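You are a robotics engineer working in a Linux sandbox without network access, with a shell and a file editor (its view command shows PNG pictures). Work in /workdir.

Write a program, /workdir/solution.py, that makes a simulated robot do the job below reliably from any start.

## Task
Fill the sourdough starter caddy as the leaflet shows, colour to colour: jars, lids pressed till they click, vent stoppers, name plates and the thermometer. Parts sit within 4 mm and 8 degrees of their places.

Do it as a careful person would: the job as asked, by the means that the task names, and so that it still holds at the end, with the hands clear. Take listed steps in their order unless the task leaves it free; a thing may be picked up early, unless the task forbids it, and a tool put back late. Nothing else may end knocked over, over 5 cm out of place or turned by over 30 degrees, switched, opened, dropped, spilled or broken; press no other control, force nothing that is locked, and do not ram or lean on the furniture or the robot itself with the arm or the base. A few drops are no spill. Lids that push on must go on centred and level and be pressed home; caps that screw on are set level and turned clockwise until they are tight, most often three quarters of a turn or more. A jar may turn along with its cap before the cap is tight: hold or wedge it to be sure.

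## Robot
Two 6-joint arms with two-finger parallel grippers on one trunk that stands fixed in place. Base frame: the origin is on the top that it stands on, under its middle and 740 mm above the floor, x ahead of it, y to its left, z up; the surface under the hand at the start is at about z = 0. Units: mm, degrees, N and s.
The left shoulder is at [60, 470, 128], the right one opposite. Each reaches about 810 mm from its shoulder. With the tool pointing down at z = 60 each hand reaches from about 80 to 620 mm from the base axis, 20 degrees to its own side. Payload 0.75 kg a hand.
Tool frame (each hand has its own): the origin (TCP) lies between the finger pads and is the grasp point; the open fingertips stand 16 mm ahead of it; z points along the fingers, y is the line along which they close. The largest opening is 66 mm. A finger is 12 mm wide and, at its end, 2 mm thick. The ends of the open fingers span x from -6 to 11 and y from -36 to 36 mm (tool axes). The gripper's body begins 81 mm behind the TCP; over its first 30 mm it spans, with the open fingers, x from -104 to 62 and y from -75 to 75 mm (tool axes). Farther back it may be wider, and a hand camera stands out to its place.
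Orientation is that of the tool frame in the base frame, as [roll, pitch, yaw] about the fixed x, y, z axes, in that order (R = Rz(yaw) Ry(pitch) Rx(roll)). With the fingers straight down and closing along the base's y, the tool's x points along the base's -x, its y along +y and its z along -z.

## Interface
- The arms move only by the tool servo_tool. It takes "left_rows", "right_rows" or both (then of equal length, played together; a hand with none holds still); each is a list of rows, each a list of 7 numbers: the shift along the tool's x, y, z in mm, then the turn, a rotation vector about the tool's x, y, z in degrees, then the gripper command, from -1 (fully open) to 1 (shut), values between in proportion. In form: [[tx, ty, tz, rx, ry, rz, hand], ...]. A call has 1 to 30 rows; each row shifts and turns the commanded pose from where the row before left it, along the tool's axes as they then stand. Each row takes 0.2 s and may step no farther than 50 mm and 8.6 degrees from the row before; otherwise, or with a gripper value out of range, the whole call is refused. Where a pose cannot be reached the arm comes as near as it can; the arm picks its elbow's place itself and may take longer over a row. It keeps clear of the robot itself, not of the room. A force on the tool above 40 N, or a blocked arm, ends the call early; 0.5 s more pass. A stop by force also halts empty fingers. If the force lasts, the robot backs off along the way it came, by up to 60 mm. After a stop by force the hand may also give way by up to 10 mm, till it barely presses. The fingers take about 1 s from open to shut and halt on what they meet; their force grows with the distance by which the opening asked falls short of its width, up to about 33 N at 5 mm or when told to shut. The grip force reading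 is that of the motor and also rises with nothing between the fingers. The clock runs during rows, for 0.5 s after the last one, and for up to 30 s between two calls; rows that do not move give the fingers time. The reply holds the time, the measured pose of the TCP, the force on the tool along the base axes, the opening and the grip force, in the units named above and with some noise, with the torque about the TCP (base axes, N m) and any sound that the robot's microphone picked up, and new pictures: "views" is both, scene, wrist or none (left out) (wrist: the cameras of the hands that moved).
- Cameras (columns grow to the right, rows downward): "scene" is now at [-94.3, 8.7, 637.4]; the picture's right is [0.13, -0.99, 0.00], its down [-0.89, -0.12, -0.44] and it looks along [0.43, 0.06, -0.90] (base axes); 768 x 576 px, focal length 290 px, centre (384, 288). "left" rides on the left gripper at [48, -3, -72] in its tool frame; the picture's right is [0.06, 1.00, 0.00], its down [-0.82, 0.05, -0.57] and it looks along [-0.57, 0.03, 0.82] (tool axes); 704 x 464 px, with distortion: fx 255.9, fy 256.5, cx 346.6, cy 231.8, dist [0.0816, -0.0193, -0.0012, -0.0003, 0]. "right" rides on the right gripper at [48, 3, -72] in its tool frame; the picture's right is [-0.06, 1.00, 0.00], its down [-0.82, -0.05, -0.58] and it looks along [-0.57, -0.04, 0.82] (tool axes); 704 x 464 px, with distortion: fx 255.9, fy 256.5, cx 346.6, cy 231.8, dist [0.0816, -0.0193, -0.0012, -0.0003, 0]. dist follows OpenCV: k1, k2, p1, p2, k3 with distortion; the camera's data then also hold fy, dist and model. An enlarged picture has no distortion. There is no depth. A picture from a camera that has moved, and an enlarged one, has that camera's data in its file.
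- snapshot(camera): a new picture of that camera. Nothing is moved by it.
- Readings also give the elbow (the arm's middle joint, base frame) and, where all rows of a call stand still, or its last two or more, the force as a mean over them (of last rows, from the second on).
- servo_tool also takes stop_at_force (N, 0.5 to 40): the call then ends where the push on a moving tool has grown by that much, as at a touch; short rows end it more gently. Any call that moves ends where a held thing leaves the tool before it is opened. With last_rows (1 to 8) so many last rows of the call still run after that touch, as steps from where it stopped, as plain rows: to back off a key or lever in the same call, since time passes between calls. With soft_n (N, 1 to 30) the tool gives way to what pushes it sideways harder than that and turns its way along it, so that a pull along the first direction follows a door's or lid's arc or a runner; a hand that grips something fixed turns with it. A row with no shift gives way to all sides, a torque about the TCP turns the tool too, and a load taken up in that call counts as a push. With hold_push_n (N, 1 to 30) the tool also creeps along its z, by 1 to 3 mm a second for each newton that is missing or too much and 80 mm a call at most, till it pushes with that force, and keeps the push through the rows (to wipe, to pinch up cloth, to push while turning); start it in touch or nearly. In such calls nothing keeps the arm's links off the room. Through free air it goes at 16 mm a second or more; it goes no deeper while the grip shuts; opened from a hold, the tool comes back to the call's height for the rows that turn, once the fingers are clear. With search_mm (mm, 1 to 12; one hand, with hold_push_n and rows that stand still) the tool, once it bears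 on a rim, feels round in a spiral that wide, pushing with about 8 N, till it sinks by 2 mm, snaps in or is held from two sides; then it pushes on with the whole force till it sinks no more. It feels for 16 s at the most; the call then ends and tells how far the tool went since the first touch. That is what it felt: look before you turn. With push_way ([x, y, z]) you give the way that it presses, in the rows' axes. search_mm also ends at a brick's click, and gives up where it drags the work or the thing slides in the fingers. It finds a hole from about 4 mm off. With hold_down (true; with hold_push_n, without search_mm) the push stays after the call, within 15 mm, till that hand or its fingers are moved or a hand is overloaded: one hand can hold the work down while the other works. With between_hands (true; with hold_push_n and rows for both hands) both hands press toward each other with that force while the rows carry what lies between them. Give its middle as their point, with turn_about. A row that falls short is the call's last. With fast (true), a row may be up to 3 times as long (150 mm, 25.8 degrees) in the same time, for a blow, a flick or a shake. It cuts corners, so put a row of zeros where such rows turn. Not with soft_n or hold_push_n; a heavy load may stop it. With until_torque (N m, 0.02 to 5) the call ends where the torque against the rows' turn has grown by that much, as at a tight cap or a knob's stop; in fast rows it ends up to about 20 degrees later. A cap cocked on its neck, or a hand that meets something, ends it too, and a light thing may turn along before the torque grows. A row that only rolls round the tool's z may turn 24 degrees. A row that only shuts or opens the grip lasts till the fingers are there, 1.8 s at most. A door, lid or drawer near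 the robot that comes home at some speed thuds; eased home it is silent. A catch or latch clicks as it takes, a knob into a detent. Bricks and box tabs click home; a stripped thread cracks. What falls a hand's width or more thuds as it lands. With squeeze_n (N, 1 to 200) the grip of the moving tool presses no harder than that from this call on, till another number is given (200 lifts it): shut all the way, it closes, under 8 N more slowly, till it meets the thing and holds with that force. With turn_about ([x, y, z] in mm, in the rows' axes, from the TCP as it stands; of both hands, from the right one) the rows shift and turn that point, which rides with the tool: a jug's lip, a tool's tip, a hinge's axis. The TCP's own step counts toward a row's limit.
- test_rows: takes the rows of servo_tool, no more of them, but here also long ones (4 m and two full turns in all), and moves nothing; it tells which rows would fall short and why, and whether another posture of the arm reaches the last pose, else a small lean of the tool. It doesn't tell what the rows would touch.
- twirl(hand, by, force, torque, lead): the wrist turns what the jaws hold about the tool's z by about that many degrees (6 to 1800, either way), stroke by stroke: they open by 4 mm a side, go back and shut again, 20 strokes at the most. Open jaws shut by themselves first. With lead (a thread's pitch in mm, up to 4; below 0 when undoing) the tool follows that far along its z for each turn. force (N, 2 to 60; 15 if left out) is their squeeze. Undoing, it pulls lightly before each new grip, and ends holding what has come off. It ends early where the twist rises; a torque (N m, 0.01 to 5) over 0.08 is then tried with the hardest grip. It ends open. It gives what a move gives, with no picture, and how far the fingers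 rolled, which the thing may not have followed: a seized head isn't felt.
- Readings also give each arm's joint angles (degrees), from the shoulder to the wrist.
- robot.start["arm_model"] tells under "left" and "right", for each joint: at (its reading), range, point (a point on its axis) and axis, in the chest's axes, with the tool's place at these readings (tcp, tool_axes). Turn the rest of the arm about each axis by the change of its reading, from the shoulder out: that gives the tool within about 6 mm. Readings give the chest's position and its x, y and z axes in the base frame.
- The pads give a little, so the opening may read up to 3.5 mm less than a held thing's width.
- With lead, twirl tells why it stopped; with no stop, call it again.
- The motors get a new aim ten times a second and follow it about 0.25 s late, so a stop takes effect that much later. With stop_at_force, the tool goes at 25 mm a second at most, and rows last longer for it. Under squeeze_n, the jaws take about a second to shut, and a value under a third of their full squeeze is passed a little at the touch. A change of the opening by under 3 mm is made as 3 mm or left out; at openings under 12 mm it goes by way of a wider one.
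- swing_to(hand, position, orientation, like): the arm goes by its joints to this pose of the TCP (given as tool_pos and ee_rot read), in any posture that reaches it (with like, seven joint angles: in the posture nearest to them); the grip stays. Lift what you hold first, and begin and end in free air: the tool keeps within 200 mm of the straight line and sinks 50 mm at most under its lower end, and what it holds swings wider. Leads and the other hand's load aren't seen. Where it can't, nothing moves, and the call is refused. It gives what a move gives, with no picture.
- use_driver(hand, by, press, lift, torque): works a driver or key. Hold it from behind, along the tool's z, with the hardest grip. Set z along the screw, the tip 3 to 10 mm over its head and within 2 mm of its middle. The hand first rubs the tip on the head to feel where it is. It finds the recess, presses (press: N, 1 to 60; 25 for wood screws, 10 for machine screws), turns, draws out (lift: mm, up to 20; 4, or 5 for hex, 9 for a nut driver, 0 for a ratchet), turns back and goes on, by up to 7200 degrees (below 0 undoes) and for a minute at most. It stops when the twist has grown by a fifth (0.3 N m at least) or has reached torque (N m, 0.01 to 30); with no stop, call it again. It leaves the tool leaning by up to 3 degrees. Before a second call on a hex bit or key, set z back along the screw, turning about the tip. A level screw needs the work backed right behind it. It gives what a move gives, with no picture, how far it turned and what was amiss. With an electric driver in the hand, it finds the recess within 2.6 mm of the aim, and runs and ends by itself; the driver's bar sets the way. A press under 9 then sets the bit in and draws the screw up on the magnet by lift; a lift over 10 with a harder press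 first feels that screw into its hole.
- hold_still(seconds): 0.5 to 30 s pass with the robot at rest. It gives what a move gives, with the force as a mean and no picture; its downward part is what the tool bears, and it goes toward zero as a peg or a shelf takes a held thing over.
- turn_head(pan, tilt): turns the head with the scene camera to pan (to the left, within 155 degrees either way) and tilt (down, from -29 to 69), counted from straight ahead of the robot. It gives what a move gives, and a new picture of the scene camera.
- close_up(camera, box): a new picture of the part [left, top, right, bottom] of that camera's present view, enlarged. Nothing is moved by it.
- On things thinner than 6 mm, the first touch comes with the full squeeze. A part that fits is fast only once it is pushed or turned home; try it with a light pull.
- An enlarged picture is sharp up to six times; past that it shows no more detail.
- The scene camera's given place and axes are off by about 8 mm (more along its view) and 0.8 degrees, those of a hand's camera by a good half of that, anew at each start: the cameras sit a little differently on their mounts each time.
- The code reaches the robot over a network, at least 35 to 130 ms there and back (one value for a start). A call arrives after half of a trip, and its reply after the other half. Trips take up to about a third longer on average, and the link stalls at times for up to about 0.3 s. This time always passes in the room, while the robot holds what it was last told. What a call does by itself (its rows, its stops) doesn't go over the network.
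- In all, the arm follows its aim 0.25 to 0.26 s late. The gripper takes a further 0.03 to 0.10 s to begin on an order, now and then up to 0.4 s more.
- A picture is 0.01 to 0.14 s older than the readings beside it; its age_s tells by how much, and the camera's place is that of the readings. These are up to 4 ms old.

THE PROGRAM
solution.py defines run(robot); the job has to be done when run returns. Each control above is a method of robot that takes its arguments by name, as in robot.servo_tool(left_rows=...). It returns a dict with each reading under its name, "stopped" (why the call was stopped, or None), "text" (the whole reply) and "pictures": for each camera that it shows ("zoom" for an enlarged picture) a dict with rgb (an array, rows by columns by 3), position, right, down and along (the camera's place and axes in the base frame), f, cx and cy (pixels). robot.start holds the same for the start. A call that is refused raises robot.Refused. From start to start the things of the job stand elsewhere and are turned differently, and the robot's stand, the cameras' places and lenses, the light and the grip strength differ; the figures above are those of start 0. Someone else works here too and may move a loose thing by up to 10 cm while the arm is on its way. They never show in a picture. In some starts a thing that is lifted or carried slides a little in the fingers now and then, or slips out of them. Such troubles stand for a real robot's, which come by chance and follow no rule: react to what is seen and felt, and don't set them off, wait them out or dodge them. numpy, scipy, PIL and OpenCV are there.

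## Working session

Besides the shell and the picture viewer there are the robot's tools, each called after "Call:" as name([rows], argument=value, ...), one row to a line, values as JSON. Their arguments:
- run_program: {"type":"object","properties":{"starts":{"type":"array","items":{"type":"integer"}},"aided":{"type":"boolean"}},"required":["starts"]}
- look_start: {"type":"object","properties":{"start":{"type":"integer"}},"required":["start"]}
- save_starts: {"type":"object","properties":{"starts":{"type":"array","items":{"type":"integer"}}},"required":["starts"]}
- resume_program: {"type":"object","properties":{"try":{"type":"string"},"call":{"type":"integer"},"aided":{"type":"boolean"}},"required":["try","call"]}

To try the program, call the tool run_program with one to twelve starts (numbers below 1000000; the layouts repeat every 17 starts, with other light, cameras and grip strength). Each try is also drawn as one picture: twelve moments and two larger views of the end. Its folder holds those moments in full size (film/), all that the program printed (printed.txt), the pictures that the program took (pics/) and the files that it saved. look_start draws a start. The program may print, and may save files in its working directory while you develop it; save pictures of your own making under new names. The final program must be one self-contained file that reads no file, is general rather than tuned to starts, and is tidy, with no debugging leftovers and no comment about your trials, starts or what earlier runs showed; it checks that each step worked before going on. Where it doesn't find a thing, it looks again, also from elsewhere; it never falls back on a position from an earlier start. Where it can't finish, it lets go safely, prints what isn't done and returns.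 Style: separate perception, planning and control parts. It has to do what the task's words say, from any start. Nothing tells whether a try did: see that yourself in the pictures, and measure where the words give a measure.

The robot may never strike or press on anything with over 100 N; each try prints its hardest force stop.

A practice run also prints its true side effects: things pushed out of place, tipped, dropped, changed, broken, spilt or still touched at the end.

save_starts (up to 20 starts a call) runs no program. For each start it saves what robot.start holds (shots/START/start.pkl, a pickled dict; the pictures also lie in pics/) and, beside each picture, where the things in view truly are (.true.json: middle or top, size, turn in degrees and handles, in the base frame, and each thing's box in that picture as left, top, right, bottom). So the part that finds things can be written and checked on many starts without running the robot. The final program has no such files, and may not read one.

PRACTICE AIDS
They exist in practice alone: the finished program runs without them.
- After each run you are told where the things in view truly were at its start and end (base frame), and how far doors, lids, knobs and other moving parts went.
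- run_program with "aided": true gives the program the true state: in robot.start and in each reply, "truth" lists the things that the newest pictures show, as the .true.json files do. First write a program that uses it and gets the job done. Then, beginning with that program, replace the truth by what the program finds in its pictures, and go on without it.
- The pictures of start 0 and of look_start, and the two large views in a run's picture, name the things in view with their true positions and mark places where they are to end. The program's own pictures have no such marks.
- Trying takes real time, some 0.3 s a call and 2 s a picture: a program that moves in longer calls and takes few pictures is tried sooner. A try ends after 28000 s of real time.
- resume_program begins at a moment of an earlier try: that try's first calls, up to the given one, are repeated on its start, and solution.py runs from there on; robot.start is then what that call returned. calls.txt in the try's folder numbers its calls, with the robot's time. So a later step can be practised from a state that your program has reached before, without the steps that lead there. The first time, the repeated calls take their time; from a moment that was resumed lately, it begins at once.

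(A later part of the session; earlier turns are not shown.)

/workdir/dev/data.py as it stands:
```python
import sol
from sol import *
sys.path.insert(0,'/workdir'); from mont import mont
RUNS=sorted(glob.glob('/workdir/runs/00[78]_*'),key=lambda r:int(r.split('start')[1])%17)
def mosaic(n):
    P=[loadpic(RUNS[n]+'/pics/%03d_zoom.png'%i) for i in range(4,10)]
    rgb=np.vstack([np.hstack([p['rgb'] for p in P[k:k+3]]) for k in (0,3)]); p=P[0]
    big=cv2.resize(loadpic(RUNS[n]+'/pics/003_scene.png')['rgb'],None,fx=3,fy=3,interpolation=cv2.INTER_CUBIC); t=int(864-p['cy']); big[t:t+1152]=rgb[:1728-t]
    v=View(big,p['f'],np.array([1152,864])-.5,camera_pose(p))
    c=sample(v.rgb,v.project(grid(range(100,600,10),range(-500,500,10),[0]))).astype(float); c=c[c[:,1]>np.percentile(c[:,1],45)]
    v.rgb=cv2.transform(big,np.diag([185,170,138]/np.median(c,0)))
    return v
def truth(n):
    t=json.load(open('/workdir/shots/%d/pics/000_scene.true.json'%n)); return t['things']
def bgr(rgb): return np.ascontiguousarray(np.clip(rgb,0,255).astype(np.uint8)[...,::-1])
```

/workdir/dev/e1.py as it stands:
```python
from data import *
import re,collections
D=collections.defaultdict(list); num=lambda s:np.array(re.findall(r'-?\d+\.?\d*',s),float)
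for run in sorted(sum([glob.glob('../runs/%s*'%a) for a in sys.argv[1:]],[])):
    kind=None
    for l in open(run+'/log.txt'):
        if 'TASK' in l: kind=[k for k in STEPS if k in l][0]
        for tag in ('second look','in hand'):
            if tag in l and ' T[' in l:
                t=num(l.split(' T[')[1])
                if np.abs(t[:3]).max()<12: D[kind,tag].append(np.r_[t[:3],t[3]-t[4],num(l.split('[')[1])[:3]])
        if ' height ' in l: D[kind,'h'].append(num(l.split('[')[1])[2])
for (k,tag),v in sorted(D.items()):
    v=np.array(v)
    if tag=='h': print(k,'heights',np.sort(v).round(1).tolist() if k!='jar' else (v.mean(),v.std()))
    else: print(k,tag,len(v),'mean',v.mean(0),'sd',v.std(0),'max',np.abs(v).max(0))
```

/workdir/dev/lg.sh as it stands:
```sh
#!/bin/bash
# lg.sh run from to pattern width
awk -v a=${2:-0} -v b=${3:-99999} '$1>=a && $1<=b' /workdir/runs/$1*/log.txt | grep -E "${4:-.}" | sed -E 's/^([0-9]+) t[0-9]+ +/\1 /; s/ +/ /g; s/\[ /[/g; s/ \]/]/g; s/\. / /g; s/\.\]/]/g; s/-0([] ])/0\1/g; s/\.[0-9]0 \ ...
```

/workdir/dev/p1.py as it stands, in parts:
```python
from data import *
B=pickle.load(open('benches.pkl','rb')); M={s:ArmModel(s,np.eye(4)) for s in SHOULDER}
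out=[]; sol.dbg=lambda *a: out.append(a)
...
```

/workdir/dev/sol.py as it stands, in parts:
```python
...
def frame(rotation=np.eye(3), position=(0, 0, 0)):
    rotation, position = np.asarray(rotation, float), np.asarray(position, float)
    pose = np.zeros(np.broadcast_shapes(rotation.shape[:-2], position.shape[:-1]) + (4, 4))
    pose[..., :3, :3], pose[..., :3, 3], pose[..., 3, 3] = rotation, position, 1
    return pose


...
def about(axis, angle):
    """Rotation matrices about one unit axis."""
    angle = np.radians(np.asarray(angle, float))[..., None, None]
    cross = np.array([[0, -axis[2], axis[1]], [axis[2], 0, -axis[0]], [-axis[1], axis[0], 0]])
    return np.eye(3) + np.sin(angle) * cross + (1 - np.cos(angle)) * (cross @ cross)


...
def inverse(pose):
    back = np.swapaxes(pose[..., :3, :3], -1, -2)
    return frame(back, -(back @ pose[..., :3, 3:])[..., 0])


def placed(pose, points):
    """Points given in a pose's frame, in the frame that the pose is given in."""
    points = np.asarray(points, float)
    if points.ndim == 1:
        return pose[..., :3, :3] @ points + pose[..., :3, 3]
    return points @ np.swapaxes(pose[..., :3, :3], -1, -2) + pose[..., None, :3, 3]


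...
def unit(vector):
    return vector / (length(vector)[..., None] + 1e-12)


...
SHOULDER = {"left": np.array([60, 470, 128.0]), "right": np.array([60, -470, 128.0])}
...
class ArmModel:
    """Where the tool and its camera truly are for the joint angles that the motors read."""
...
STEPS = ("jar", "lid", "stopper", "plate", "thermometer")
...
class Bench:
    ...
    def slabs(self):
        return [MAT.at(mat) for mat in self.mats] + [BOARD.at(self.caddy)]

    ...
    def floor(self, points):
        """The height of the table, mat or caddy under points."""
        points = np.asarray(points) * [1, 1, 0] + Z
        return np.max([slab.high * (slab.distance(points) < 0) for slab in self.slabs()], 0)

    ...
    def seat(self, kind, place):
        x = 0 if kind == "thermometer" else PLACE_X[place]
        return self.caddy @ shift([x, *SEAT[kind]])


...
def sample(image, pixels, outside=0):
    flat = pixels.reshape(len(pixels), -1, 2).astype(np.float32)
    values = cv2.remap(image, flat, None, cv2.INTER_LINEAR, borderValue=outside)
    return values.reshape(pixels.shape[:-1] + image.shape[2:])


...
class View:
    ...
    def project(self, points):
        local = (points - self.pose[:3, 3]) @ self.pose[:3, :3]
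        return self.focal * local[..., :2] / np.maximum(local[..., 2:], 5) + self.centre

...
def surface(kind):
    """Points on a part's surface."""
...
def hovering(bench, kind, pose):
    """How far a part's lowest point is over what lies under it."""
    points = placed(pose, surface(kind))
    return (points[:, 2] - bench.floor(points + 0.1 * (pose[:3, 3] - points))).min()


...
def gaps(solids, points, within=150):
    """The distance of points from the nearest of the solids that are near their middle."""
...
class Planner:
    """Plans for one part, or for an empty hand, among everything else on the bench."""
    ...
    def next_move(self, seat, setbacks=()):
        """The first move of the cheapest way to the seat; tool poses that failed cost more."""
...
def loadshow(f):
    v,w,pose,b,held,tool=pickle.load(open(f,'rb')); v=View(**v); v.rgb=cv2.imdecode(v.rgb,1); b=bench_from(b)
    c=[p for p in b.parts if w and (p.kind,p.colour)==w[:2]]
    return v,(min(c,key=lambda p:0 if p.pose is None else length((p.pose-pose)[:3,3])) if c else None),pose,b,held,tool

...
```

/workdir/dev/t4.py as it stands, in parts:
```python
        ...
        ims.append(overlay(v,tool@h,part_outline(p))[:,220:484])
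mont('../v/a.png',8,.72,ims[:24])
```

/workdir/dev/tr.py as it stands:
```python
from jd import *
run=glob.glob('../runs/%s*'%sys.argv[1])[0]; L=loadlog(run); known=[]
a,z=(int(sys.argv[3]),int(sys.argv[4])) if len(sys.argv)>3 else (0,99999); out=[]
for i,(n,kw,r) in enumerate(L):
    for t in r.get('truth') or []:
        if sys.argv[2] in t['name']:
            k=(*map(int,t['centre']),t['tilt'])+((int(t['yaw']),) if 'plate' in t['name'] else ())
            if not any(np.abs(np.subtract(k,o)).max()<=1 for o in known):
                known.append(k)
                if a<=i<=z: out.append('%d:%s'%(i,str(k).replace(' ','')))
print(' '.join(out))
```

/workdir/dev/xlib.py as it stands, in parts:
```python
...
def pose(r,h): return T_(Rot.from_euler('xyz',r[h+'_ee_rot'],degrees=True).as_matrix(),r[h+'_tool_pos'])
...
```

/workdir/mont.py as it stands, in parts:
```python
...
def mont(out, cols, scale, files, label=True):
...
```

Call:
run_program(starts=[136,139,140,144,146,147,148,152], aided=true)

```text
start 136: the program ran to its end; ended at 991 s after 834 calls; force stops 0; side effects: none; picture: runs/023_start136/film.png
truly, at the start (base frame, mm): starter caddy middle [263.0, 107.0, 32.0], turned 171.0 degrees; rye starter jar middle [600.0, 504.0, 26.0], turned 94.0 degrees; vent stopper middle [294.0, -71.0, 23.0], turned -34.0 degrees; rye name plate middle [268.0, 423.0, 28.0], turned -87.0 degrees; wheat starter jar middle [391.0, 358.0, 49.0], turned 179.0 degrees; vent stopper middle [510.0, -187.0, 23.0], turned 43.0 degrees; wheat name plate middle [317.0, 526.0, 28.0], turned -87.0 degrees; spelt starter jar middle [59.0, 311.0, 39.0], turned 176.0 degrees; vent stopper middle [456.0, -206.0, 23.0], turned -24.0 degrees;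 spelt name plate middle [262.0, 523.0, 28.0], turned -87.0 degrees; barley starter jar middle [342.0, 283.0, 39.0], turned -76.0 degrees; vent stopper middle [319.0, -251.0, 23.0], turned -108.0 degrees; barley name plate middle [323.0, 427.0, 28.0], turned -87.0 degrees; dial thermometer middle [476.0, -26.0, 10.0], turned 94.0 degrees; red jar lid middle [388.0, -387.0, 9.0], turned 0.0 degrees; yellow jar lid middle [103.0, -68.0, 9.0], turned 124.0 degrees
truly, at the end (base frame, mm): starter caddy middle [263.0, 107.0, 32.0], turned 171.0 degrees; rye starter jar middle [380.0, 79.0, 63.0], turned 43.0 degrees; vent stopper middle [380.0, 79.0, 111.0], turned 7.0 degrees; rye name plate middle [389.0, 138.0, 42.0], turned 171.0 degrees; wheat starter jar middle [302.0, 93.0, 63.0], turned 149.0 degrees; vent stopper middle [143.0, 118.0, 111.0], turned 93.0 degrees; wheat name plate middle [310.0, 150.0, 42.0], turned 171.0 degrees; spelt starter jar middle [223.0, 106.0, 63.0], turned -161.0 degrees; vent stopper middle [222.0, 106.0, 111.0], turned -22.0 degrees; spelt name plate middle [232.0, 163.0, 42.0], turned 171.0 degrees; barley starter jar middle [143.0, 118.0, 63.0], turned -92.0 degrees; vent stopper middle [302.0, 93.0, 111.0], turned -28.0 degrees; barley name plate middle [153.0, 175.0, 42.0], turned 171.0 degrees; dial thermometer middle [255.0, 53.0, 83.0], turned -150.0 degrees; red jar lid middle [380.0, 79.0, 100.0], turned 73.0 degrees; yellow jar lid middle [302.0, 93.0, 100.0], turned 114.0 degrees
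The caddy is filled.

start 139: the program ran to its end; ended at 956 s after 824 calls; force stops 0; side effects: none; picture: runs/023_start139/film.png
truly, at the start (base frame, mm): starter caddy middle [335.0, 130.0, 32.0], turned -90.0 degrees; rye starter jar middle [128.0, 306.0, 39.0], turned -145.0 degrees; vent stopper middle [529.0, -13.0, 13.0], turned -58.0 degrees; rye name plate middle [255.0, 440.0, 28.0], turned -98.0 degrees; wheat starter jar middle [553.0, 396.0, 44.0], turned -169.0 degrees; vent stopper middle [250.0, -71.0, 19.0], turned 28.0 degrees; wheat name plate middle [323.0, 531.0, 28.0], turned -98.0 degrees; spelt starter jar middle [476.0, 652.0, 26.0], turned 177.0 degrees; vent stopper middle [282.0, -311.0, 23.0], turned -179.0 degrees; spelt name plate middle [268.0, 539.0, 28.0], turned -98.0 degrees; barley starter jar middle [408.0, 459.0, 49.0], turned 20.0 degrees; vent stopper middle [550.0, -126.0, 13.0], turned 125.0 degrees; barley name plate middle [309.0, 432.0, 28.0], turned -98.0 degrees; dial thermometer middle [229.0, -8.0, 15.0], turned -178.0 degrees; red jar lid middle [203.0, -318.0, 15.0], turned -8.0 degrees; yellow jar lid middle [189.0, -212.0, 17.0], turned 117.0 degrees
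truly, at the end (base frame, mm): starter caddy middle [335.0, 130.0, 32.0], turned -90.0 degrees; rye starter jar middle [344.0, 249.0, 63.0], turned -135.0 degrees; vent stopper middle [344.0, 89.0, 111.0], turned -36.0 degrees; rye name plate middle [285.0, 249.0, 42.0], turned -90.0 degrees; wheat starter jar middle [344.0, 169.0, 63.0], turned 142.0 degrees; vent stopper middle [345.0, 10.0, 111.0], turned -79.0 degrees; wheat name plate middle [285.0, 170.0, 42.0], turned -90.0 degrees; spelt starter jar middle [343.0, 90.0, 63.0], turned 106.0 degrees; vent stopper middle [343.0, 249.0, 111.0], turned -39.0 degrees; spelt name plate middle [285.0, 89.0, 42.0], turned -90.0 degrees; barley starter jar middle [344.0, 10.0, 63.0], turned -45.0 degrees; vent stopper middle [344.0, 169.0, 111.0], turned -146.0 degrees; barley name plate middle [285.0, 9.0, 42.0], turned -90.0 degrees; dial thermometer middle [389.0, 130.0, 83.0], turned -19.0 degrees; red jar lid middle [344.0, 249.0, 100.0], turned 64.0 degrees; yellow jar lid middle [344.0, 169.0, 100.0], turned 69.0 degrees
While placing the yellow lid: the yellow lid is not where it was
The caddy is filled.

start 140: the program ran to its end; ended at 1194 s after 1019 calls; force stops 0; side effects: none; picture: runs/023_start140/film.png
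truly, at the start (base frame, mm): starter caddy middle [342.0, -45.0, 32.0], turned -92.0 degrees; rye starter jar middle [479.0, 348.0, 49.0], turned -22.0 degrees; vent stopper middle [408.0, -395.0, 23.0], turned 6.0 degrees; rye name plate middle [217.0, 253.0, 28.0], turned -92.0 degrees; wheat starter jar middle [184.0, 152.0, 44.0], turned -105.0 degrees; vent stopper middle [251.0, -243.0, 9.0], turned 140.0 degrees; wheat name plate middle [276.0, 350.0, 28.0], turned -92.0 degrees; spelt starter jar middle [79.0, 289.0, 39.0], turned 69.0 degrees; vent stopper middle [440.0, -549.0, 13.0], turned 35.0 degrees; spelt name plate middle [221.0, 353.0, 28.0], turned -92.0 degrees; barley starter jar middle [155.0, -84.0, 39.0], turned 110.0 degrees; vent stopper middle [153.0, -364.0, 13.0], turned -99.0 degrees; barley name plate middle [272.0, 250.0, 28.0], turned -92.0 degrees; dial thermometer middle [301.0, -594.0, 10.0], turned -116.0 degrees; red jar lid middle [218.0, -345.0, 19.0], turned -149.0 degrees; yellow jar lid middle [564.0, -340.0, 9.0], turned 50.0 degrees
truly, at the end (base frame, mm): starter caddy middle [342.0, -45.0, 32.0], turned -92.0 degrees; rye starter jar middle [354.0, 75.0, 63.0], turned -104.0 degrees; vent stopper middle [352.0, -6.0, 111.0], turned 53.0 degrees; rye name plate middle [296.0, 76.0, 42.0], turned -92.0 degrees; wheat starter jar middle [352.0, -5.0, 63.0], turned -75.0 degrees; vent stopper middle [350.0, -86.0, 111.0], turned -20.0 degrees; wheat name plate middle [294.0, -4.0, 42.0], turned -92.0 degrees; spelt starter jar middle [350.0, -86.0, 63.0], turned -175.0 degrees; vent stopper middle [354.0, 75.0, 111.0], turned 14.0 degrees; spelt name plate middle [291.0, -84.0, 42.0], turned -92.0 degrees; barley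 starter jar middle [347.0, -165.0, 63.0], turned 70.0 degrees; vent stopper middle [347.0, -165.0, 111.0], turned -76.0 degrees; barley name plate middle [289.0, -164.0, 42.0], turned -91.0 degrees; dial thermometer middle [398.0, -48.0, 83.0], turned -162.0 degrees; red jar lid middle [354.0, 75.0, 100.0], turned -41.0 degrees; yellow jar lid middle [352.0, -5.0, 100.0], turned 89.0 degrees
While placing the green jar: the green jar is not where it was
While placing the stopper: the stopper is nowhere to be seen
The caddy is filled.

start 144: the program ran to its end; ended at 924 s after 765 calls; force stops 0; side effects: none; picture: runs/023_start144/film.png
truly, at the start (base frame, mm): starter caddy middle [287.0, -6.0, 32.0], turned -88.0 degrees; rye starter jar middle [492.0, 257.0, 39.0], turned -86.0 degrees; vent stopper middle [180.0, -57.0, 13.0], turned -122.0 degrees; rye name plate middle [180.0, 255.0, 28.0], turned -90.0 degrees; wheat starter jar middle [414.0, 88.0, 39.0], turned 0.0 degrees; vent stopper middle [475.0, -253.0, 13.0], turned -126.0 degrees; wheat name plate middle [235.0, 355.0, 28.0], turned -90.0 degrees; spelt starter jar middle [1.0, 224.0, 39.0], turned 52.0 degrees; vent stopper middle [470.0, -216.0, 13.0], turned 7.0 degrees; spelt name plate middle [180.0, 355.0, 28.0], turned -90.0 degrees; barley starter jar middle [432.0, 494.0, 26.0], turned -179.0 degrees; vent stopper middle [283.0, -524.0, 13.0], turned 40.0 degrees; barley name plate middle [235.0, 255.0, 28.0], turned -90.0 degrees; dial thermometer middle [466.0, -336.0, 15.0], turned 15.0 degrees; red jar lid middle [360.0, -486.0, 16.0], turned -26.0 degrees; yellow jar lid middle [69.0, -97.0, 9.0], turned -147.0 degrees
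truly, at the end (base frame, mm): starter caddy middle [287.0, -6.0, 32.0], turned -88.0 degrees; rye starter jar middle [290.0, 115.0, 63.0], turned -47.0 degrees; vent stopper middle [300.0, -125.0, 111.0], turned -152.0 degrees; rye name plate middle [232.0, 111.0, 42.0], turned -88.0 degrees; wheat starter jar middle [293.0, 35.0, 63.0], turned -12.0 degrees; vent stopper middle [292.0, 35.0, 111.0], turned -112.0 degrees; wheat name plate middle [235.0, 31.0, 42.0], turned -88.0 degrees; spelt starter jar middle [297.0, -46.0, 63.0], turned 67.0 degrees; vent stopper middle [297.0, -46.0, 111.0], turned 41.0 degrees; spelt name plate middle [238.0, -48.0, 42.0], turned -87.0 degrees; barley starter jar middle [300.0, -125.0, 63.0], turned -28.0 degrees; vent stopper middle [290.0, 114.0, 111.0], turned 32.0 degrees; barley name plate middle [241.0, -129.0, 42.0], turned -88.0 degrees; dial thermometer middle [342.0, -5.0, 83.0], turned -128.0 degrees; red jar lid middle [290.0, 115.0, 100.0], turned 143.0 degrees; yellow jar lid middle [293.0, 35.0, 100.0], turned -114.0 degrees
The caddy is filled.

start 146: the program ran to its end; ended at 919 s after 792 calls; force stops 0; side effects: none; picture: runs/023_start146/film.png
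truly, at the start (base frame, mm): starter caddy middle [327.0, -136.0, 32.0], turned -173.0 degrees; rye starter jar middle [439.0, 421.0, 26.0], turned -14.0 degrees; vent stopper middle [204.0, -371.0, 23.0], turned -156.0 degrees; rye name plate middle [258.0, 196.0, 28.0], turned -95.0 degrees; wheat starter jar middle [320.0, 436.0, 26.0], turned -2.0 degrees; vent stopper middle [310.0, -618.0, 13.0], turned 13.0 degrees; wheat name plate middle [322.0, 290.0, 28.0], turned -95.0 degrees; spelt starter jar middle [333.0, 41.0, 39.0], turned 111.0 degrees; vent stopper middle [494.0, -285.0, 13.0], turned 33.0 degrees; spelt name plate middle [267.0, 295.0, 28.0], turned -95.0 degrees; barley starter jar middle [519.0, 95.0, 49.0], turned 7.0 degrees; vent stopper middle [171.0, -576.0, 13.0], turned -175.0 degrees; barley name plate middle [313.0, 191.0, 28.0], turned -95.0 degrees; dial thermometer middle [144.0, -313.0, 10.0], turned -75.0 degrees; red jar lid middle [527.0, -578.0, 9.0], turned -26.0 degrees; yellow jar lid middle [210.0, -494.0, 19.0], turned -36.0 degrees
truly, at the end (base frame, mm): starter caddy middle [327.0, -136.0, 32.0], turned -173.0 degrees; rye starter jar middle [447.0, -130.0, 63.0], turned -138.0 degrees; vent stopper middle [289.0, -149.0, 111.0], turned -126.0 degrees; rye name plate middle [441.0, -72.0, 42.0], turned -173.0 degrees; wheat starter jar middle [368.0, -139.0, 63.0], turned -128.0 degrees; vent stopper middle [368.0, -139.0, 111.0], turned 92.0 degrees; wheat name plate middle [362.0, -82.0, 42.0], turned -173.0 degrees; spelt starter jar middle [289.0, -148.0, 63.0], turned 156.0 degrees; vent stopper middle [210.0, -158.0, 111.0], turned 69.0 degrees; spelt name plate middle [282.0, -91.0, 42.0], turned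 -173.0 degrees; barley starter jar middle [209.0, -158.0, 63.0], turned -65.0 degrees; vent stopper middle [447.0, -130.0, 111.0], turned -173.0 degrees; barley name plate middle [203.0, -100.0, 42.0], turned -173.0 degrees; dial thermometer middle [333.0, -191.0, 83.0], turned -166.0 degrees; red jar lid middle [447.0, -130.0, 100.0], turned 63.0 degrees; yellow jar lid middle [368.0, -139.0, 100.0], turned 29.0 degrees
The caddy is filled.

start 147: the program ran to its end; ended at 882 s after 774 calls; force stops 0; side effects: none; picture: runs/023_start147/film.png
truly, at the start (base frame, mm): starter caddy middle [335.0, 130.0, 32.0], turned -90.0 degrees; rye starter jar middle [157.0, 238.0, 39.0], turned -72.0 degrees; vent stopper middle [427.0, -9.0, 13.0], turned -23.0 degrees; rye name plate middle [221.0, 426.0, 28.0], turned -92.0 degrees; wheat starter jar middle [454.0, 664.0, 26.0], turned 174.0 degrees; vent stopper middle [157.0, -137.0, 13.0], turned -95.0 degrees; wheat name plate middle [279.0, 524.0, 28.0], turned -92.0 degrees; spelt starter jar middle [459.0, 162.0, 39.0], turned -149.0 degrees; vent stopper middle [189.0, -166.0, 13.0], turned 180.0 degrees; spelt name plate middle [224.0, 526.0, 28.0], turned -92.0 degrees; barley starter jar middle [332.0, 489.0, 49.0], turned -4.0 degrees; vent stopper middle [358.0, -309.0, 23.0], turned 177.0 degrees; barley name plate middle [276.0, 424.0, 28.0], turned -92.0 degrees; dial thermometer middle [440.0, -301.0, 20.0], turned -89.0 degrees; red jar lid middle [354.0, -231.0, 19.0], turned -52.0 degrees; yellow jar lid middle [170.0, -320.0, 9.0], turned -164.0 degrees
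truly, at the end (base frame, mm): starter caddy middle [335.0, 130.0, 32.0], turned -90.0 degrees; rye starter jar middle [343.0, 250.0, 63.0], turned -53.0 degrees; vent stopper middle [343.0, 10.0, 111.0], turned -25.0 degrees; rye name plate middle [285.0, 249.0, 42.0], turned -90.0 degrees; wheat starter jar middle [343.0, 169.0, 63.0], turned 162.0 degrees; vent stopper middle [343.0, 90.0, 111.0], turned -62.0 degrees; wheat name plate middle [285.0, 170.0, 42.0], turned -90.0 degrees; spelt starter jar middle [344.0, 90.0, 63.0], turned -159.0 degrees; vent stopper middle [343.0, 170.0, 111.0], turned -148.0 degrees; spelt name plate middle [285.0, 89.0, 42.0], turned -90.0 degrees; barley starter jar middle [343.0, 10.0, 63.0], turned -67.0 degrees; vent stopper middle [343.0, 250.0, 111.0], turned -81.0 degrees; barley name plate middle [285.0, 10.0, 42.0], turned -90.0 degrees; dial thermometer middle [389.0, 129.0, 83.0], turned 180.0 degrees; red jar lid middle [343.0, 250.0, 100.0], turned 12.0 degrees; yellow jar lid middle [343.0, 169.0, 100.0], turned -101.0 degrees
The caddy is filled.

start 148: the program ran to its end; ended at 943 s after 831 calls; force stops 0; side effects: none; picture: runs/023_start148/film.png
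truly, at the start (base frame, mm): starter caddy middle [330.0, 126.0, 32.0], turned -84.0 degrees; rye starter jar middle [423.0, 584.0, 49.0], turned -19.0 degrees; vent stopper middle [319.0, -199.0, 23.0], turned 159.0 degrees; rye name plate middle [195.0, 453.0, 28.0], turned -103.0 degrees; wheat starter jar middle [564.0, 454.0, 39.0], turned 122.0 degrees; vent stopper middle [401.0, -199.0, 23.0], turned 164.0 degrees; wheat name plate middle [271.0, 539.0, 28.0], turned -103.0 degrees; spelt starter jar middle [70.0, 195.0, 39.0], turned 116.0 degrees; vent stopper middle [208.0, -251.0, 23.0], turned -9.0 degrees; spelt name plate middle [217.0, 551.0, 28.0], turned -103.0 degrees; barley starter jar middle [246.0, 689.0, 26.0], turned 175.0 degrees; vent stopper middle [139.0, -202.0, 9.0], turned -105.0 degrees; barley name plate middle [249.0, 441.0, 28.0], turned -103.0 degrees; dial thermometer middle [150.0, -82.0, 10.0], turned 31.0 degrees; red jar lid middle [205.0, -394.0, 9.0], turned -13.0 degrees; yellow jar lid middle [480.0, 94.0, 9.0], turned 109.0 degrees
truly, at the end (base frame, mm): starter caddy middle [365.0, 118.0, 32.0], turned -83.0 degrees; rye starter jar middle [359.0, 238.0, 63.0], turned -81.0 degrees; vent stopper middle [378.0, 80.0, 111.0], turned -142.0 degrees; rye name plate middle [300.0, 232.0, 42.0], turned -83.0 degrees; wheat starter jar middle [368.0, 159.0, 63.0], turned 82.0 degrees; vent stopper middle [387.0, 0.0, 111.0], turned 172.0 degrees; wheat name plate middle [310.0, 152.0, 42.0], turned -83.0 degrees; spelt starter jar middle [378.0, 80.0, 63.0], turned 153.0 degrees; vent stopper middle [359.0, 238.0, 111.0], turned 27.0 degrees; spelt name plate middle [320.0, 72.0, 42.0], turned -83.0 degrees;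 barley starter jar middle [387.0, 0.0, 63.0], turned 78.0 degrees; vent stopper middle [368.0, 159.0, 111.0], turned 14.0 degrees; barley name plate middle [329.0, -7.0, 42.0], turned -83.0 degrees; dial thermometer middle [419.0, 125.0, 83.0], turned -177.0 degrees; red jar lid middle [359.0, 238.0, 100.0], turned 6.0 degrees; yellow jar lid middle [368.0, 159.0, 100.0], turned 94.0 degrees
The caddy is filled.

start 152: the program ran to its end; ended at 836 s after 736 calls; force stops 0; side effects: none; picture: runs/023_start152/film.png
truly, at the start (base frame, mm): starter caddy middle [326.0, 18.0, 32.0], turned -91.0 degrees; rye starter jar middle [516.0, 267.0, 42.0], turned 149.0 degrees; vent stopper middle [399.0, -336.0, 23.0], turned -33.0 degrees; rye name plate middle [204.0, 384.0, 28.0], turned -101.0 degrees; wheat starter jar middle [497.0, 578.0, 26.0], turned -12.0 degrees; vent stopper middle [252.0, -283.0, 23.0], turned -46.0 degrees; wheat name plate middle [276.0, 472.0, 28.0], turned -101.0 degrees; spelt starter jar middle [455.0, 412.0, 49.0], turned 143.0 degrees; vent stopper middle [438.0, -393.0, 23.0], turned 71.0 degrees; spelt name plate middle [222.0, 482.0, 28.0], turned -101.0 degrees; barley starter jar middle [454.0, 119.0, 39.0], turned -81.0 degrees; vent stopper middle [547.0, -228.0, 23.0], turned -123.0 degrees; barley name plate middle [258.0, 374.0, 28.0], turned -101.0 degrees; dial thermometer middle [224.0, -327.0, 15.0], turned 71.0 degrees; red jar lid middle [474.0, -12.0, 9.0], turned -174.0 degrees; yellow jar lid middle [89.0, -139.0, 9.0], turned 132.0 degrees
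truly, at the end (base frame, mm): starter caddy middle [326.0, 18.0, 32.0], turned -91.0 degrees; rye starter jar middle [337.0, 138.0, 63.0], turned 15.0 degrees; vent stopper middle [335.0, 57.0, 111.0], turned -13.0 degrees; rye name plate middle [278.0, 139.0, 42.0], turned -91.0 degrees; wheat starter jar middle [335.0, 57.0, 63.0], turned -61.0 degrees; vent stopper middle [332.0, -102.0, 111.0], turned -40.0 degrees; wheat name plate middle [276.0, 59.0, 42.0], turned -91.0 degrees; spelt starter jar middle [334.0, -22.0, 63.0], turned 80.0 degrees; vent stopper middle [337.0, 138.0, 111.0], turned 2.0 degrees; spelt name plate middle [275.0, -20.0, 42.0], turned -91.0 degrees; barley starter jar middle [331.0, -101.0, 63.0], turned -19.0 degrees; vent stopper middle [334.0, -22.0, 111.0], turned -93.0 degrees; barley name plate middle [274.0, -100.0, 42.0], turned -91.0 degrees; dial thermometer middle [380.0, 16.0, 83.0], turned -138.0 degrees; red jar lid middle [337.0, 138.0, 100.0], turned 25.0 degrees; yellow jar lid middle [335.0, 57.0, 100.0], turned 166.0 degrees
The caddy is filled.
```

```bash
cd /workdir/dev; python3 e1.py 023 | grep heights; for s in 136 139 140 144 146 147 148 152; do echo $s snaps $(grep -c "HEARD snap" ../runs/023_start$s/log.txt) other $(grep HEARD ../runs/023_start$s/log.txt | grep -vc snap) tasks $(grep -c TASK ../runs/023_start$s/log.txt) poised $(grep -c poised ../runs/023_start$s/log.txt); done; python3 tr.py 023_start139 "yellow jar lid" | cut -c1-300;  python3 tr.py 023_start140 "spelt starter" | cut -c1-300; python3 tr.py 023_start148 caddy | cut -c1-300; grep -E "TROUBLE|^[0-9]+ t[0-9]+ None|TASK stop|nearby" ../runs/023_start140/log.txt | cut -c1-220 | head -70
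```

```text
jar heights (np.float64(1.6939393939393939), np.float64(2.0774313092884094))
lid heights [2.1, 2.2, 2.5, 2.5, 2.5, 2.5, 2.6, 2.6, 2.7, 2.7, 2.8, 2.8, 2.8, 2.9, 2.9, 3.0, 3.2, 3.2, 3.2, 3.4, 3.4, 3.4, 3.4, 3.4, 3.5, 3.5, 3.6, 3.7, 3.7, 4.0, 4.3, 5.1, 10.3, 12.7, 13.7]
plate heights [-1.0, -0.8, -0.2, -0.1, 0.0, -0.0, 0.0, 0.1, 0.1, 0.1, 0.2, 0.3, 0.3, 0.4, 0.4, 0.4, 0.5, 0.5, 0.5, 0.5, 0.6, 0.6, 0.6, 0.6, 0.7, 0.8, 0.8, 0.8, 0.8, 0.9, 0.9, 1.0, 1.1, 1.1, 9.1, 9.4]
stopper heights [-2.1, -1.4, -1.1, -0.8, -0.8, -0.5, -0.4, -0.4, -0.3, -0.2, -0.2, -0.2, -0.1, -0.1, -0.1, -0.0, -0.0, -0.0, 0.1, 0.2, 0.2, 0.2, 0.2, 0.2, 0.4, 0.5, 0.7, 0.8, 0.9, 1.1, 2.1, 3.5, 5.9, 9.3]
thermometer heights [0.4, 0.7, 0.8, 0.9, 1.1, 1.2, 1.7, 2.3, 2.4, 2.4, 40.1, 40.6, 42.6, 42.7]
136 snaps 4 other 0 tasks 23 poised 20
139 snaps 4 other 0 tasks 23 poised 18
140 snaps 4 other 0 tasks 30 poised 22
144 snaps 4 other 0 tasks 24 poised 18
146 snaps 4 other 0 tasks 22 poised 20
147 snaps 4 other 0 tasks 20 poised 17
148 snaps 4 other 0 tasks 22 poised 20
152 snaps 4 other 0 tasks 18 poised 17
0:(189,-212,17,18) 294:(190,-213,29,18) 295:(190,-214,66,18) 297:(101,-67,58,1) 299:(101,-66,19,0) 300:(101,-66,13,0) 301:(102,-66,9,0) 310:(100,-63,9,0) 311:(96,-58,9,0) 312:(64,-21,9,0) 340:(64,-21,22,0) 341:(68,-22,61,49) 343:(341,171,164,3) 344:(342,170,146,1) 347:(344,170,122,0) 350:(344,169,11
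0:(79,289,39,0) 84:(36,223,39,0) 226:(36,223,52,1) 227:(37,222,106,1) 229:(349,-86,132,1) 232:(348,-83,89,0) 235:(349,-85,85,0) 236:(350,-85,82,0) 237:(349,-87,85,1) 240:(351,-85,87,1) 241:(350,-87,88,1) 245:(350,-85,76,1) 246:(350,-87,76,1) 250:(351,-88,95,1) 255:(350,-87,80,1) 257:(349,-85,69,1) 2
0:(330,126,32,0) 27:(365,118,32,0)
14 t5 None [('the', 0.91, [301.0, -594.0]), ('the', 0.46, [260.0, -618.0]), ('the', 0.39, [242.0, -217.0])]
14 t5 None [('sto', 1.06, [411.0, -396.0]), ('sto', 1.03, [441.0, -551.0]), ('sto', 0.96, [253.0, -241.0]), ('sto', 0.88, [154.0, -362.0]), ('sto', 0.6, [291.0, 99.0]), ('sto', 0.55, [290.0, 20.0])]
85 t114   nearby 0.11 [-18.7 -22.6   0.6  -2.3   1.7   0. ]
85 t114 TROUBLE the green jar is not where it was 
101 t129   nearby 0.88 [ 0.7 -7.9  3.5 -9.5 -0.8  0. ]
104 t133   nearby 1.00 [ 0.1  4.8 -3.5  9.3  0.9 -0. ]
107 t139   nearby 0.88 [-4.4 -2.   3.5 -4.4  7.2 -0. ]
110 t146   nearby 0.78 [-1.2 -1.4  0.1  0.2 -1.3  0. ]
116 t154   nearby 0.80 [-0.6 -0.4 -0.   0.6  1.5  0. ]
149 t190   nearby 0.92 [-0.  -1.4  0.9  0.5 -0.2 -0. ]
178 t228   nearby 0.66 [ 0.3  2.1  0.3  0.2  0.3 -0. ]
210 t266   nearby 0.69 [ 5.3  2.8 -3.2  4.5 -6.9 -0. ]
214 t276   nearby 0.88 [-3.6  2.1  2.2  3.8  4.5 -0. ]
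221 t290   nearby 1.01 [ 2.5 -2.  -2.2 -3.6 -4.3  0. ]
280 t349   nearby 1.06 [-1.   2.9  0.   1.  -0.7 -0. ]
318 t394   nearby 1.06 [-3.1  0.3  0.1 -0.2 -0.2  0. ]
357 t439   nearby 1.06 [-1.4  3.  -0.5  1.7  2.2  0.6]
391 t478   nearby 0.95 [-2.  -0.7 -0.3  0.1 -1.1  0. ]
431 t513 TASK stopper 0
434 t521   nearby 1.05 [-2.4  1.9  0.1 -0.4  0.4 -0. ]
468 t557 TASK stopper 1
471 t562   nearby 0.99 [-0.3  2.8 -0.1 -1.2  0.7 -0. ]
509 t600 None [('sto', 0.61, [291.0, 20.0]), ('sto', 0.61, [289.0, -22.0]), ('sto', 0.57, [291.0, 99.0])]
509 t600 TASK stopper 1
519 t604 None [('sto', 0.66, [291.0, 20.0]), ('sto', 0.56, [291.0, 99.0]), ('sto', 0.54, [278.0, -179.0])]
529 t608 None [('sto', 0.63, [286.0, -20.0]), ('sto', 0.57, [288.0, 100.0]), ('sto', 0.55, [295.0, 62.0])]
539 t614 None [('sto', 0.69, [291.0, -25.0]), ('sto', 0.61, [294.0, 96.0]), ('sto', 0.57, [282.0, -140.0])]
542 t620 None [('sto', 0.47, [588.0, 586.0]), ('sto', 0.25, [670.0, 584.0]), ('sto', 0.16, [336.0, 587.0])]
545 t626 None [('sto', 0.46, [296.0, 93.0]), ('sto', 0.3, [417.0, 185.0]), ('sto', 0.06, [471.0, 292.0])]
548 t631 None [('sto', 0.54, [301.0, -20.0]), ('sto', 0.51, [303.0, 94.0]), ('sto', 0.48, [300.0, 12.0])]
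553 t640 None [('sto', 0.2, [467.0, -731.0]), ('sto', 0.18, [363.0, -291.0]), ('sto', 0.06, [464.0, -398.0])]
556 t645 None [('sto', 0.53, [332.0, -177.0]), ('sto', 0.52, [290.0, -178.0]), ('sto', 0.45, [296.0, -188.0])]
559 t650 None [('sto', 0.58, [293.0, -68.0]), ('sto', 0.58, [285.0, -143.0]), ('sto', 0.56, [301.0, -13.0])]
559 t650 TROUBLE the stopper is nowhere to be seen 
572 t658 None [('sto', 0.59, [291.0, 20.0]), ('sto', 0.57, [280.0, -179.0]), ('sto', 0.56, [297.0, -18.0])]
572 t658 TASK stopper 1
575 t666   nearby 1.06 [-2.2  1.2 -0.2 -0.1  0.7 -0. ]
602 t695 TASK stopper 2
605 t704   nearby 0.93 [-0.6  1.6  0.2 -0.2  0.5 -3.7]
623 t725 TASK stopper 2
628 t740   nearby 0.85 [-4.  -2.6  0.6 -0.5 -0.  -0.3]
654 t767 None [('sto', 0.95, [244.0, -5.0]), ('sto', 0.61, [291.0, 98.0]), ('sto', 0.59, [291.0, 20.0])]
691 t810 TASK stopper 3
697 t832   nearby 0.96 [-0.2  0.8 -0.2  0.1  0.7  0.8]
713 t855 TASK stopper 3
716 t859   nearby 0.63 [ 1.9  2.2  0.3  0.1 -0.1  0.2]
761 t906   nearby 1.06 [ 0.4 -2.1  0.   0.   0.   0.5]
792 t947   nearby 1.05 [ 1.1 -0.6  0.   0.  -0.  -0.1]
823 t984   nearby 1.06 [-0.3 -1.8  0.   0.  -0.   0.3]
846 t1017   nearby 1.02 [ 1.   1.1 -0.  -0.1 -0.2 -0.6]
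876 t1052   nearby 1.06 [-0.5 -2.   0.   0.1  0.   0.3]
912 t1091   nearby 1.06 [ 0.3 -2.2  0.   0.1  0.   0.3]
953 t1129   nearby 0.88 [-1.3  1.1 -0.5  0.2  0.4 -0.4]
```

View /workdir/runs/023_start140/film.png

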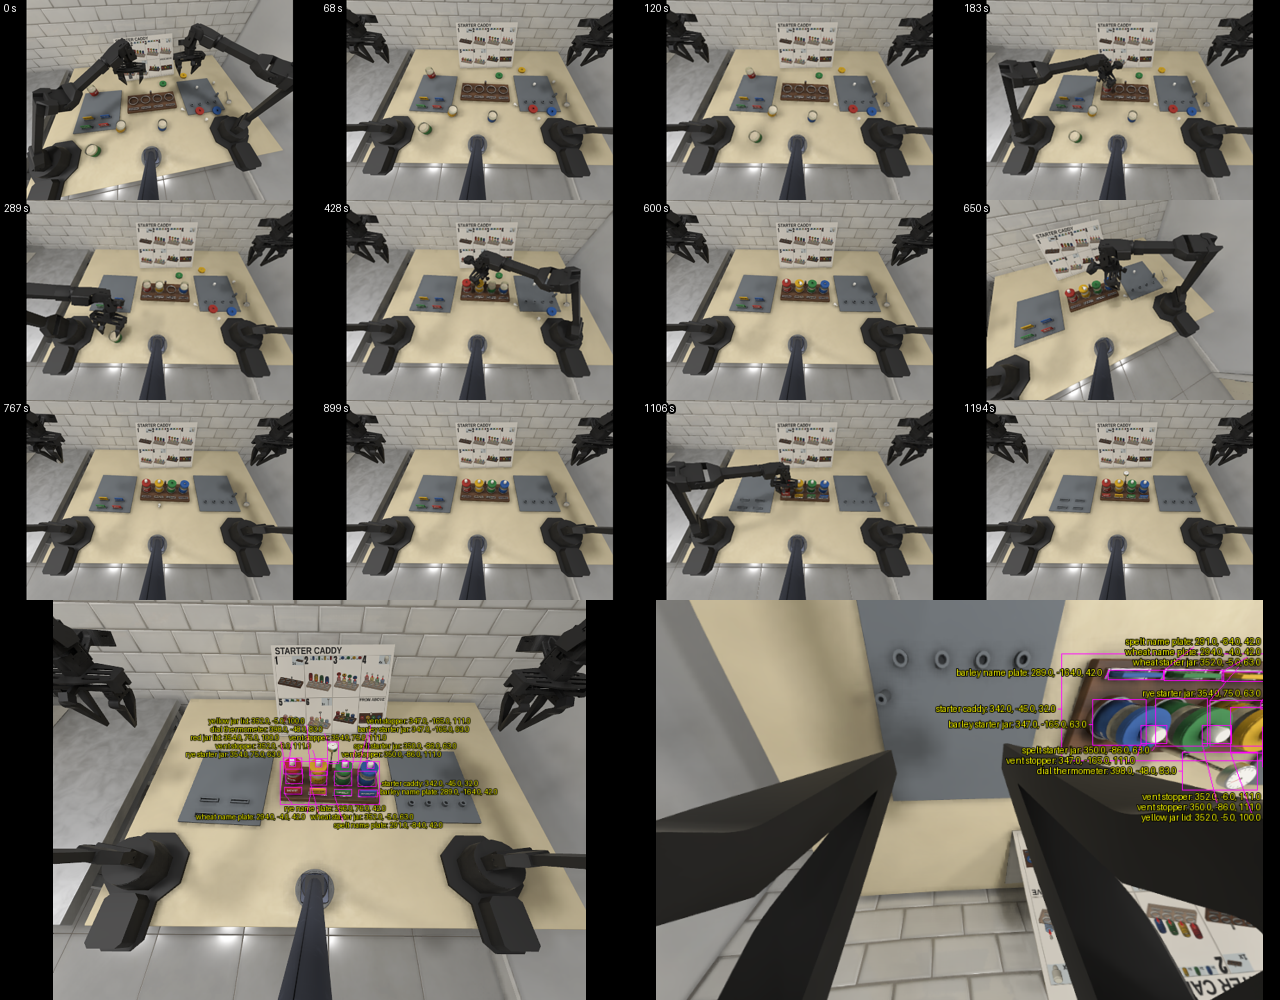

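```bash
cd /workdir/dev; python3 tr.py 023_start140 "stopper" 470 760 | cut -c1-900; ./lg.sh 023_start140 468 509 . 200;  ./lg.sh 023_start139 300 316 . 200
```

```text
477:(152,-365,27,0) 478:(152,-364,64,0) 480:(352,-6,163,1) 483:(352,-6,137,8) 486:(353,-5,132,11) 489:(352,-4,124,11) 490:(353,-5,121,11) 495:(341,-13,114,90) 581:(410,-393,37,1) 582:(412,-396,75,1) 584:(348,-3,158,0) 587:(352,-6,133,0) 590:(353,-6,126,1) 590:(339,-12,118,54) 592:(338,-13,119,56) 593:(351,-5,119,1) 593:(243,-9,12,105) 594:(351,-6,117,0) 594:(240,-8,9,90) 595:(351,-7,112,0) 611:(250,-241,22,90) 612:(251,-239,60,89) 614:(215,-125,56,90) 616:(217,-124,19,90) 617:(216,-124,15,90) 618:(215,-126,9,90) 622:(213,-125,9,90) 635:(206,-125,10,89) 636:(209,-126,28,89) 637:(212,-125,65,90) 639:(348,-84,155,2) 642:(307,429,308,56) 643:(304,430,308,56) 644:(303,430,306,55) 656:(352,-81,161,0) 657:(349,-85,160,1) 674:(352,-82,162,2) 678:(349,-84,132,3) 681:(349,-86,129,3) 682:(349,-87,120,4) 683:(350,-86,115,3) 684:(350,-86,112,4) 689:(350,-86,111,0) 702:(240,-7,25,91) 703:(240,-6,61,90
468 inspect 1.00 97 [-0.2 -0.1 -0.3 0.3 -0.2 0] T[1.4 0 1.8] tilt 0/0
468 TASK stopper 1
468 plan stopper 10.16 [(1, [356.0, -4.0], 'R', 16)]
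471 nearby 0.99 [-0.3 2.8 -0.1 -1.2 0.7 0]
473 second look 0.61 [0 0.3 0 0.8 -0.2 -0.4] T[-2.3 2.3 -0.1] tilt 1/0
473 settle 0 [1.4 0.3 -4.5] [-1 0.2 0.3]
475 settle 1 .. [-0.6 0.3 0.6] [-0.1 0.5 -0.1]
476 gripped 16.40 25.80 7.30
479 in hand 0.85 53 [-0.8 -0.1 -0.4 -0.1 -1.2 0] w 16.40 T[-1.9 2.2 -0.5] tilt 1/0
479 put 4.38 True
481 in hand 0.78 56 [-1.3 0 -0.7 0.2 -7.8 0.1] w 16.40 T[-1 0.6 -1.5] tilt 7/1
482 caddy 0.97 50 [0.6 0.2 2 0 0 -0.1]
484 in hand 0.89 62 [-0.4 0.1 -0.2 0.3 -2.1 0.1] w 16.40 T[-1 0.6 -0.5] tilt 2/8
485 caddy 1.00 55 [0.6 0.7 2.8 0 0 0]
488 settle 3 .. [0.2 -0.5 0] [0.5 -0.3 0.1]
489 poised [-1.1 0.8 -2.6] 1.70
492 lower 5.9/2N 5.8/12N p5.7 [0.4 1 5.7 0.5 -0.6 -0.2]
494 in hand 0.88 60 [-0.1 -0.1 -0.1 0.2 -0.9 0.1] w 16.40 T[-1 0.1 -2.2] tilt 1/11
494 height [-0.1 0.8 5.9 0.4 0.3 0]
497 inspect 0.15 20 [3.2 -3.5 0 3.1 1.7 0] T[11 8.4 -0.2] tilt 0/90
509 survey caddy 0.87 211 [-0.5 0 0 0 0 0]
509 survey lr 0.98/81 ly 1.00/90 lg 0.99/104 lb 0.91/100 pr 1.00/69 py 0.99/69 pg 1.00/70 pb 1.00/70 s 1.00/83 s 0.97/88 s 0.96/67 s 0.49/45 t 0.91/142
509 None [('sto', 0.61, [291.0, 20.0]), ('sto', 0.61, [289.0, -22.0]), ('sto', 0.57, [291.0, 99.0])]
509 bench jr=0 jy=1 jg=2 jb=3 lr=0 ly=1 lg=2 lb=3 pr(224,257,28/0) py(284,355,28/0) pg(229,358,28/0) pb(279,254,28/0) s(411,-396,23/0) s=0 s(253,-241,9/85) s? t(301,-594,11/83)
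509 TASK stopper 1
303 lower 5.9/3N 1.8/8N 1.5/18N p1.5 [1 0.5 1.5 0.1 0 -0.2]
306 TASK yellow lid 1
306 plan yellow lid 6.88 [(1, [343.0, 174.0], 'L', 0)]
311 nearby 1.05 [-2.3 4.5 0.2 0.2 0 0]
313 second look 0.49 [0 -0.3 -1 0 -0.1 -0.2] T[35.1 -40.6 -0.8] tilt 0/0
314 TASK yellow lid 1
314 plan yellow lid 6 [(1, [343.0, 174.0], 'L', 0)]
```

```bash
cd /workdir/dev; cat > p3.py <<'EOF'
from data import *
B=pickle.load(open('benches.pkl','rb')); M={s:ArmModel(s,np.eye(4)) for s in SHOULDER}
out=[]; sol.dbg=lambda *a: out.append(a); rng=np.random.default_rng(int(os.environ.get('S',0)))
kind,tilt=sys.argv[1],float(sys.argv[2]); o=[]; t0=time.time()
for n in range(17):
    b=B[n]; b.mirages=[]
    for k in STEPS[:STEPS.index(kind)]:
        for i,p in enumerate([p for p in b.parts if p.kind==k]): p.pose=b.seat(k,i); p.place=i
    i=rng.integers(4 if kind!='thermometer' else 1); p=[p for p in b.parts if p.kind==kind][i]; a=p.pose[:3,3].copy(); z=b.seat(kind,i)[:3,3]
    for _ in range(200):
        s=a+(z-a)*rng.random()+rng.normal(0,35,3); s[2]=0; R=about(Z,rng.random()*360)@about(X,tilt*rng.choice([-1,1])); P=frame(R,s)
        P[2,3]-=hovering(b,kind,P); pts=placed(P,surface(kind))
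        if gaps(Planner(b,M,p).things,pts).min()>0 and np.ptp(b.floor(pts))==0: break
    p.pose=P; pl=Planner(b,M,p); m=pl.next_move(b.seat(kind,i)); a=out[-1]
    o.append('%d:g%.0f %.0f:%s'%(n,gaps(pl.things+b.slabs()[2:],pts).min(),a[2],'>'.join('%s%d'%x[2:] for x in a[3])))
print(kind,tilt,'%.0fs'%(time.time()-t0),' | '.join(o))
EOF
(python3 p3.py plate 90; python3 p3.py lid 180;  python3 p3.py lid 0; python3 p3.py jar 180) > /tmp/a.txt 2>&1 & (python3 p3.py lid 90; python3 p3.py jar 90; python3 p3.py stopper 85; python3 p3.py thermometer 82) > /tmp/b.txt 2>&1; wait; cat /tmp/a.txt /tmp/b.txt
```

```text
plate 90.0 27s 0:g42 36:L-64>L0 | 1:g48 inf: | 2:g47 36:L-64>L0 | 3:g31 18:L56 | 4:g5 inf: | 5:g71 21:L56 | 6:g21 31:L-48>R0 | 7:g4 33:L-48>R0 | 8:g8 inf: | 9:g3 inf: | 10:g24 17:L56 | 11:g5 33:L48>L0 | 12:g16 43:L-72>L8 | 13:g38 inf: | 14:g61 31:L48>L0 | 15:g13 21:L-64 | 16:g32 21:L-64
lid 180.0 28s 0:g5 40:L135>L32 | 1:g0 inf: | 2:g20 40:R135>L32 | 3:g46 41:R135>R-40 | 4:g10 40:R135>R32 | 5:g10 41:L135>L32 | 6:g53 40:R135>R32 | 7:g21 41:R135>R32 | 8:g36 40:R135>R32 | 9:g13 40:R135>L32 | 10:g13 42:R135>R32 | 11:g68 41:R135>L32 | 12:g50 41:L135>L32 | 13:g23 40:R135>R32 | 14:g6 41:R135>L32 | 15:g65 41:R135>L32 | 16:g56 40:L135>L32
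lid 0.0 6s 0:g5 7:L0 | 1:g0 16:R-24 | 2:g20 7:L0 | 3:g47 7:R-8 | 4:g1 7:R0 | 5:g109 12:R24 | 6:g60 7:R0 | 7:g14 7:R0 | 8:g60 9:R-16 | 9:g29 8:L-16 | 10:g11 7:R8 | 11:g16 13:R0>L0 | 12:g34 7:L0 | 13:g38 7:R0 | 14:g47 8:R-8 | 15:g2 7:R-8 | 16:g51 7:L0
jar 180.0 29s 0:g49 31:L-135>R48 | 1:g56 30:L-135>L40 | 2:g8 31:L135>L40 | 3:g37 31:L-135>L40 | 4:g122 30:L135>L40 | 5:g84 31:L-135>L40 | 6:g85 inf: | 7:g19 32:L-135>L40 | 8:g37 31:L135>L40 | 9:g18 31:L135>R40 | 10:g42 31:L-135>R40 | 11:g57 30:L-135>L32 | 12:g34 31:L-135>L40 | 13:g30 31:L-135>R40 | 14:g112 30:L135>L40 | 15:g12 31:L135>L40 | 16:g43 30:L135>L40
lid 90.0 29s 0:g0 inf: | 1:g3 19:R-40 | 2:g10 26:L48 | 3:g26 22:L48 | 4:g67 33:R-105>R32 | 5:g8 20:R40 | 6:g5 23:R32 | 7:g57 26:R56 | 8:g50 19:R32 | 9:g65 20:L40 | 10:g12 20:R32 | 11:g78 21:R40>L0 | 12:g47 33:L-90>L32 | 13:g48 22:R40 | 14:g18 21:R40 | 15:g65 20:R-40 | 16:g33 21:R40
jar 90.0 15s 0:g30 16:L56 | 1:g29 15:L48 | 2:g1 15:L40 | 3:g4 15:L48 | 4:g120 15:L40 | 5:g5 16:L56 | 6:g95 inf: | 7:g3 26:R-72>R0 | 8:g17 17:L64 | 9:g40 17:L64 | 10:g23 16:L48 | 11:g32 17:L48 | 12:g67 16:L-48 | 13:g13 24:L105>R40 | 14:g26 23:L-90>L32 | 15:g47 15:L32 | 16:g6 17:L48
stopper 85.0 15s 0:g74 16:R64 | 1:g5 inf: | 2:g70 16:L48 | 3:g30 23:R80 | 4:g48 16:R56 | 5:g7 inf: | 6:g80 16:R56 | 7:g26 19:R72 | 8:g0 inf: | 9:g96 16:R56 | 10:g0 inf: | 11:g39 16:R64 | 12:g27 19:R64 | 13:g30 23:R80 | 14:g16 16:R56 | 15:g3 inf: | 16:g77 16:R56
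thermometer 82.0 4s 0:g24 11:R90 | 1:g45 11:L80 | 2:g85 7:R80 | 3:g31 8:L80 | 4:g3 7:R80 | 5:g33 7:R80 | 6:g9 inf: | 7:g26 8:R80 | 8:g69 7:R80 | 9:g84 7:L80 | 10:g52 8:R80 | 11:g56 14:R-90>L80 | 12:g40 7:L80 | 13:g5 inf: | 14:g70 8:R80 | 15:g6 7:R80 | 16:g64 7:R80
```

```bash
cd /workdir/dev; cat > f1.py <<'EOF'
from data import *
ims=[]; seen=set()
for f in sorted(glob.glob('../runs/02[23]*/o/*_done.pkl')+glob.glob('../runs/02[23]*/o/*_second.pkl')):
    v,part,pose,b,held,tool=loadshow(f)
    if part.kind!='plate': continue
    eye=placed(inverse(pose),v.pose[:3,3]); s=np.sign(eye[1]); c=abs(unit(eye)[1])
    if c<0.4 or (part.colour,s) in seen: continue
    seen.add((part.colour,s))
    xs,zs=np.meshgrid(np.arange(-28,28,.25),np.arange(20,-20,-.25)); P=np.stack([-s*xs,0*xs+s*2.5,zs],-1)
    im=bgr(sample(v.rgb,v.project(placed(pose,P)))); cv2.putText(im,'%+d'%s,(3,14),0,.5,(0,0,0),2); ims.append(im)
mont('../v/a.png',4,1,ims)
EOF
python3 f1.py
```

```text
(no output)
```

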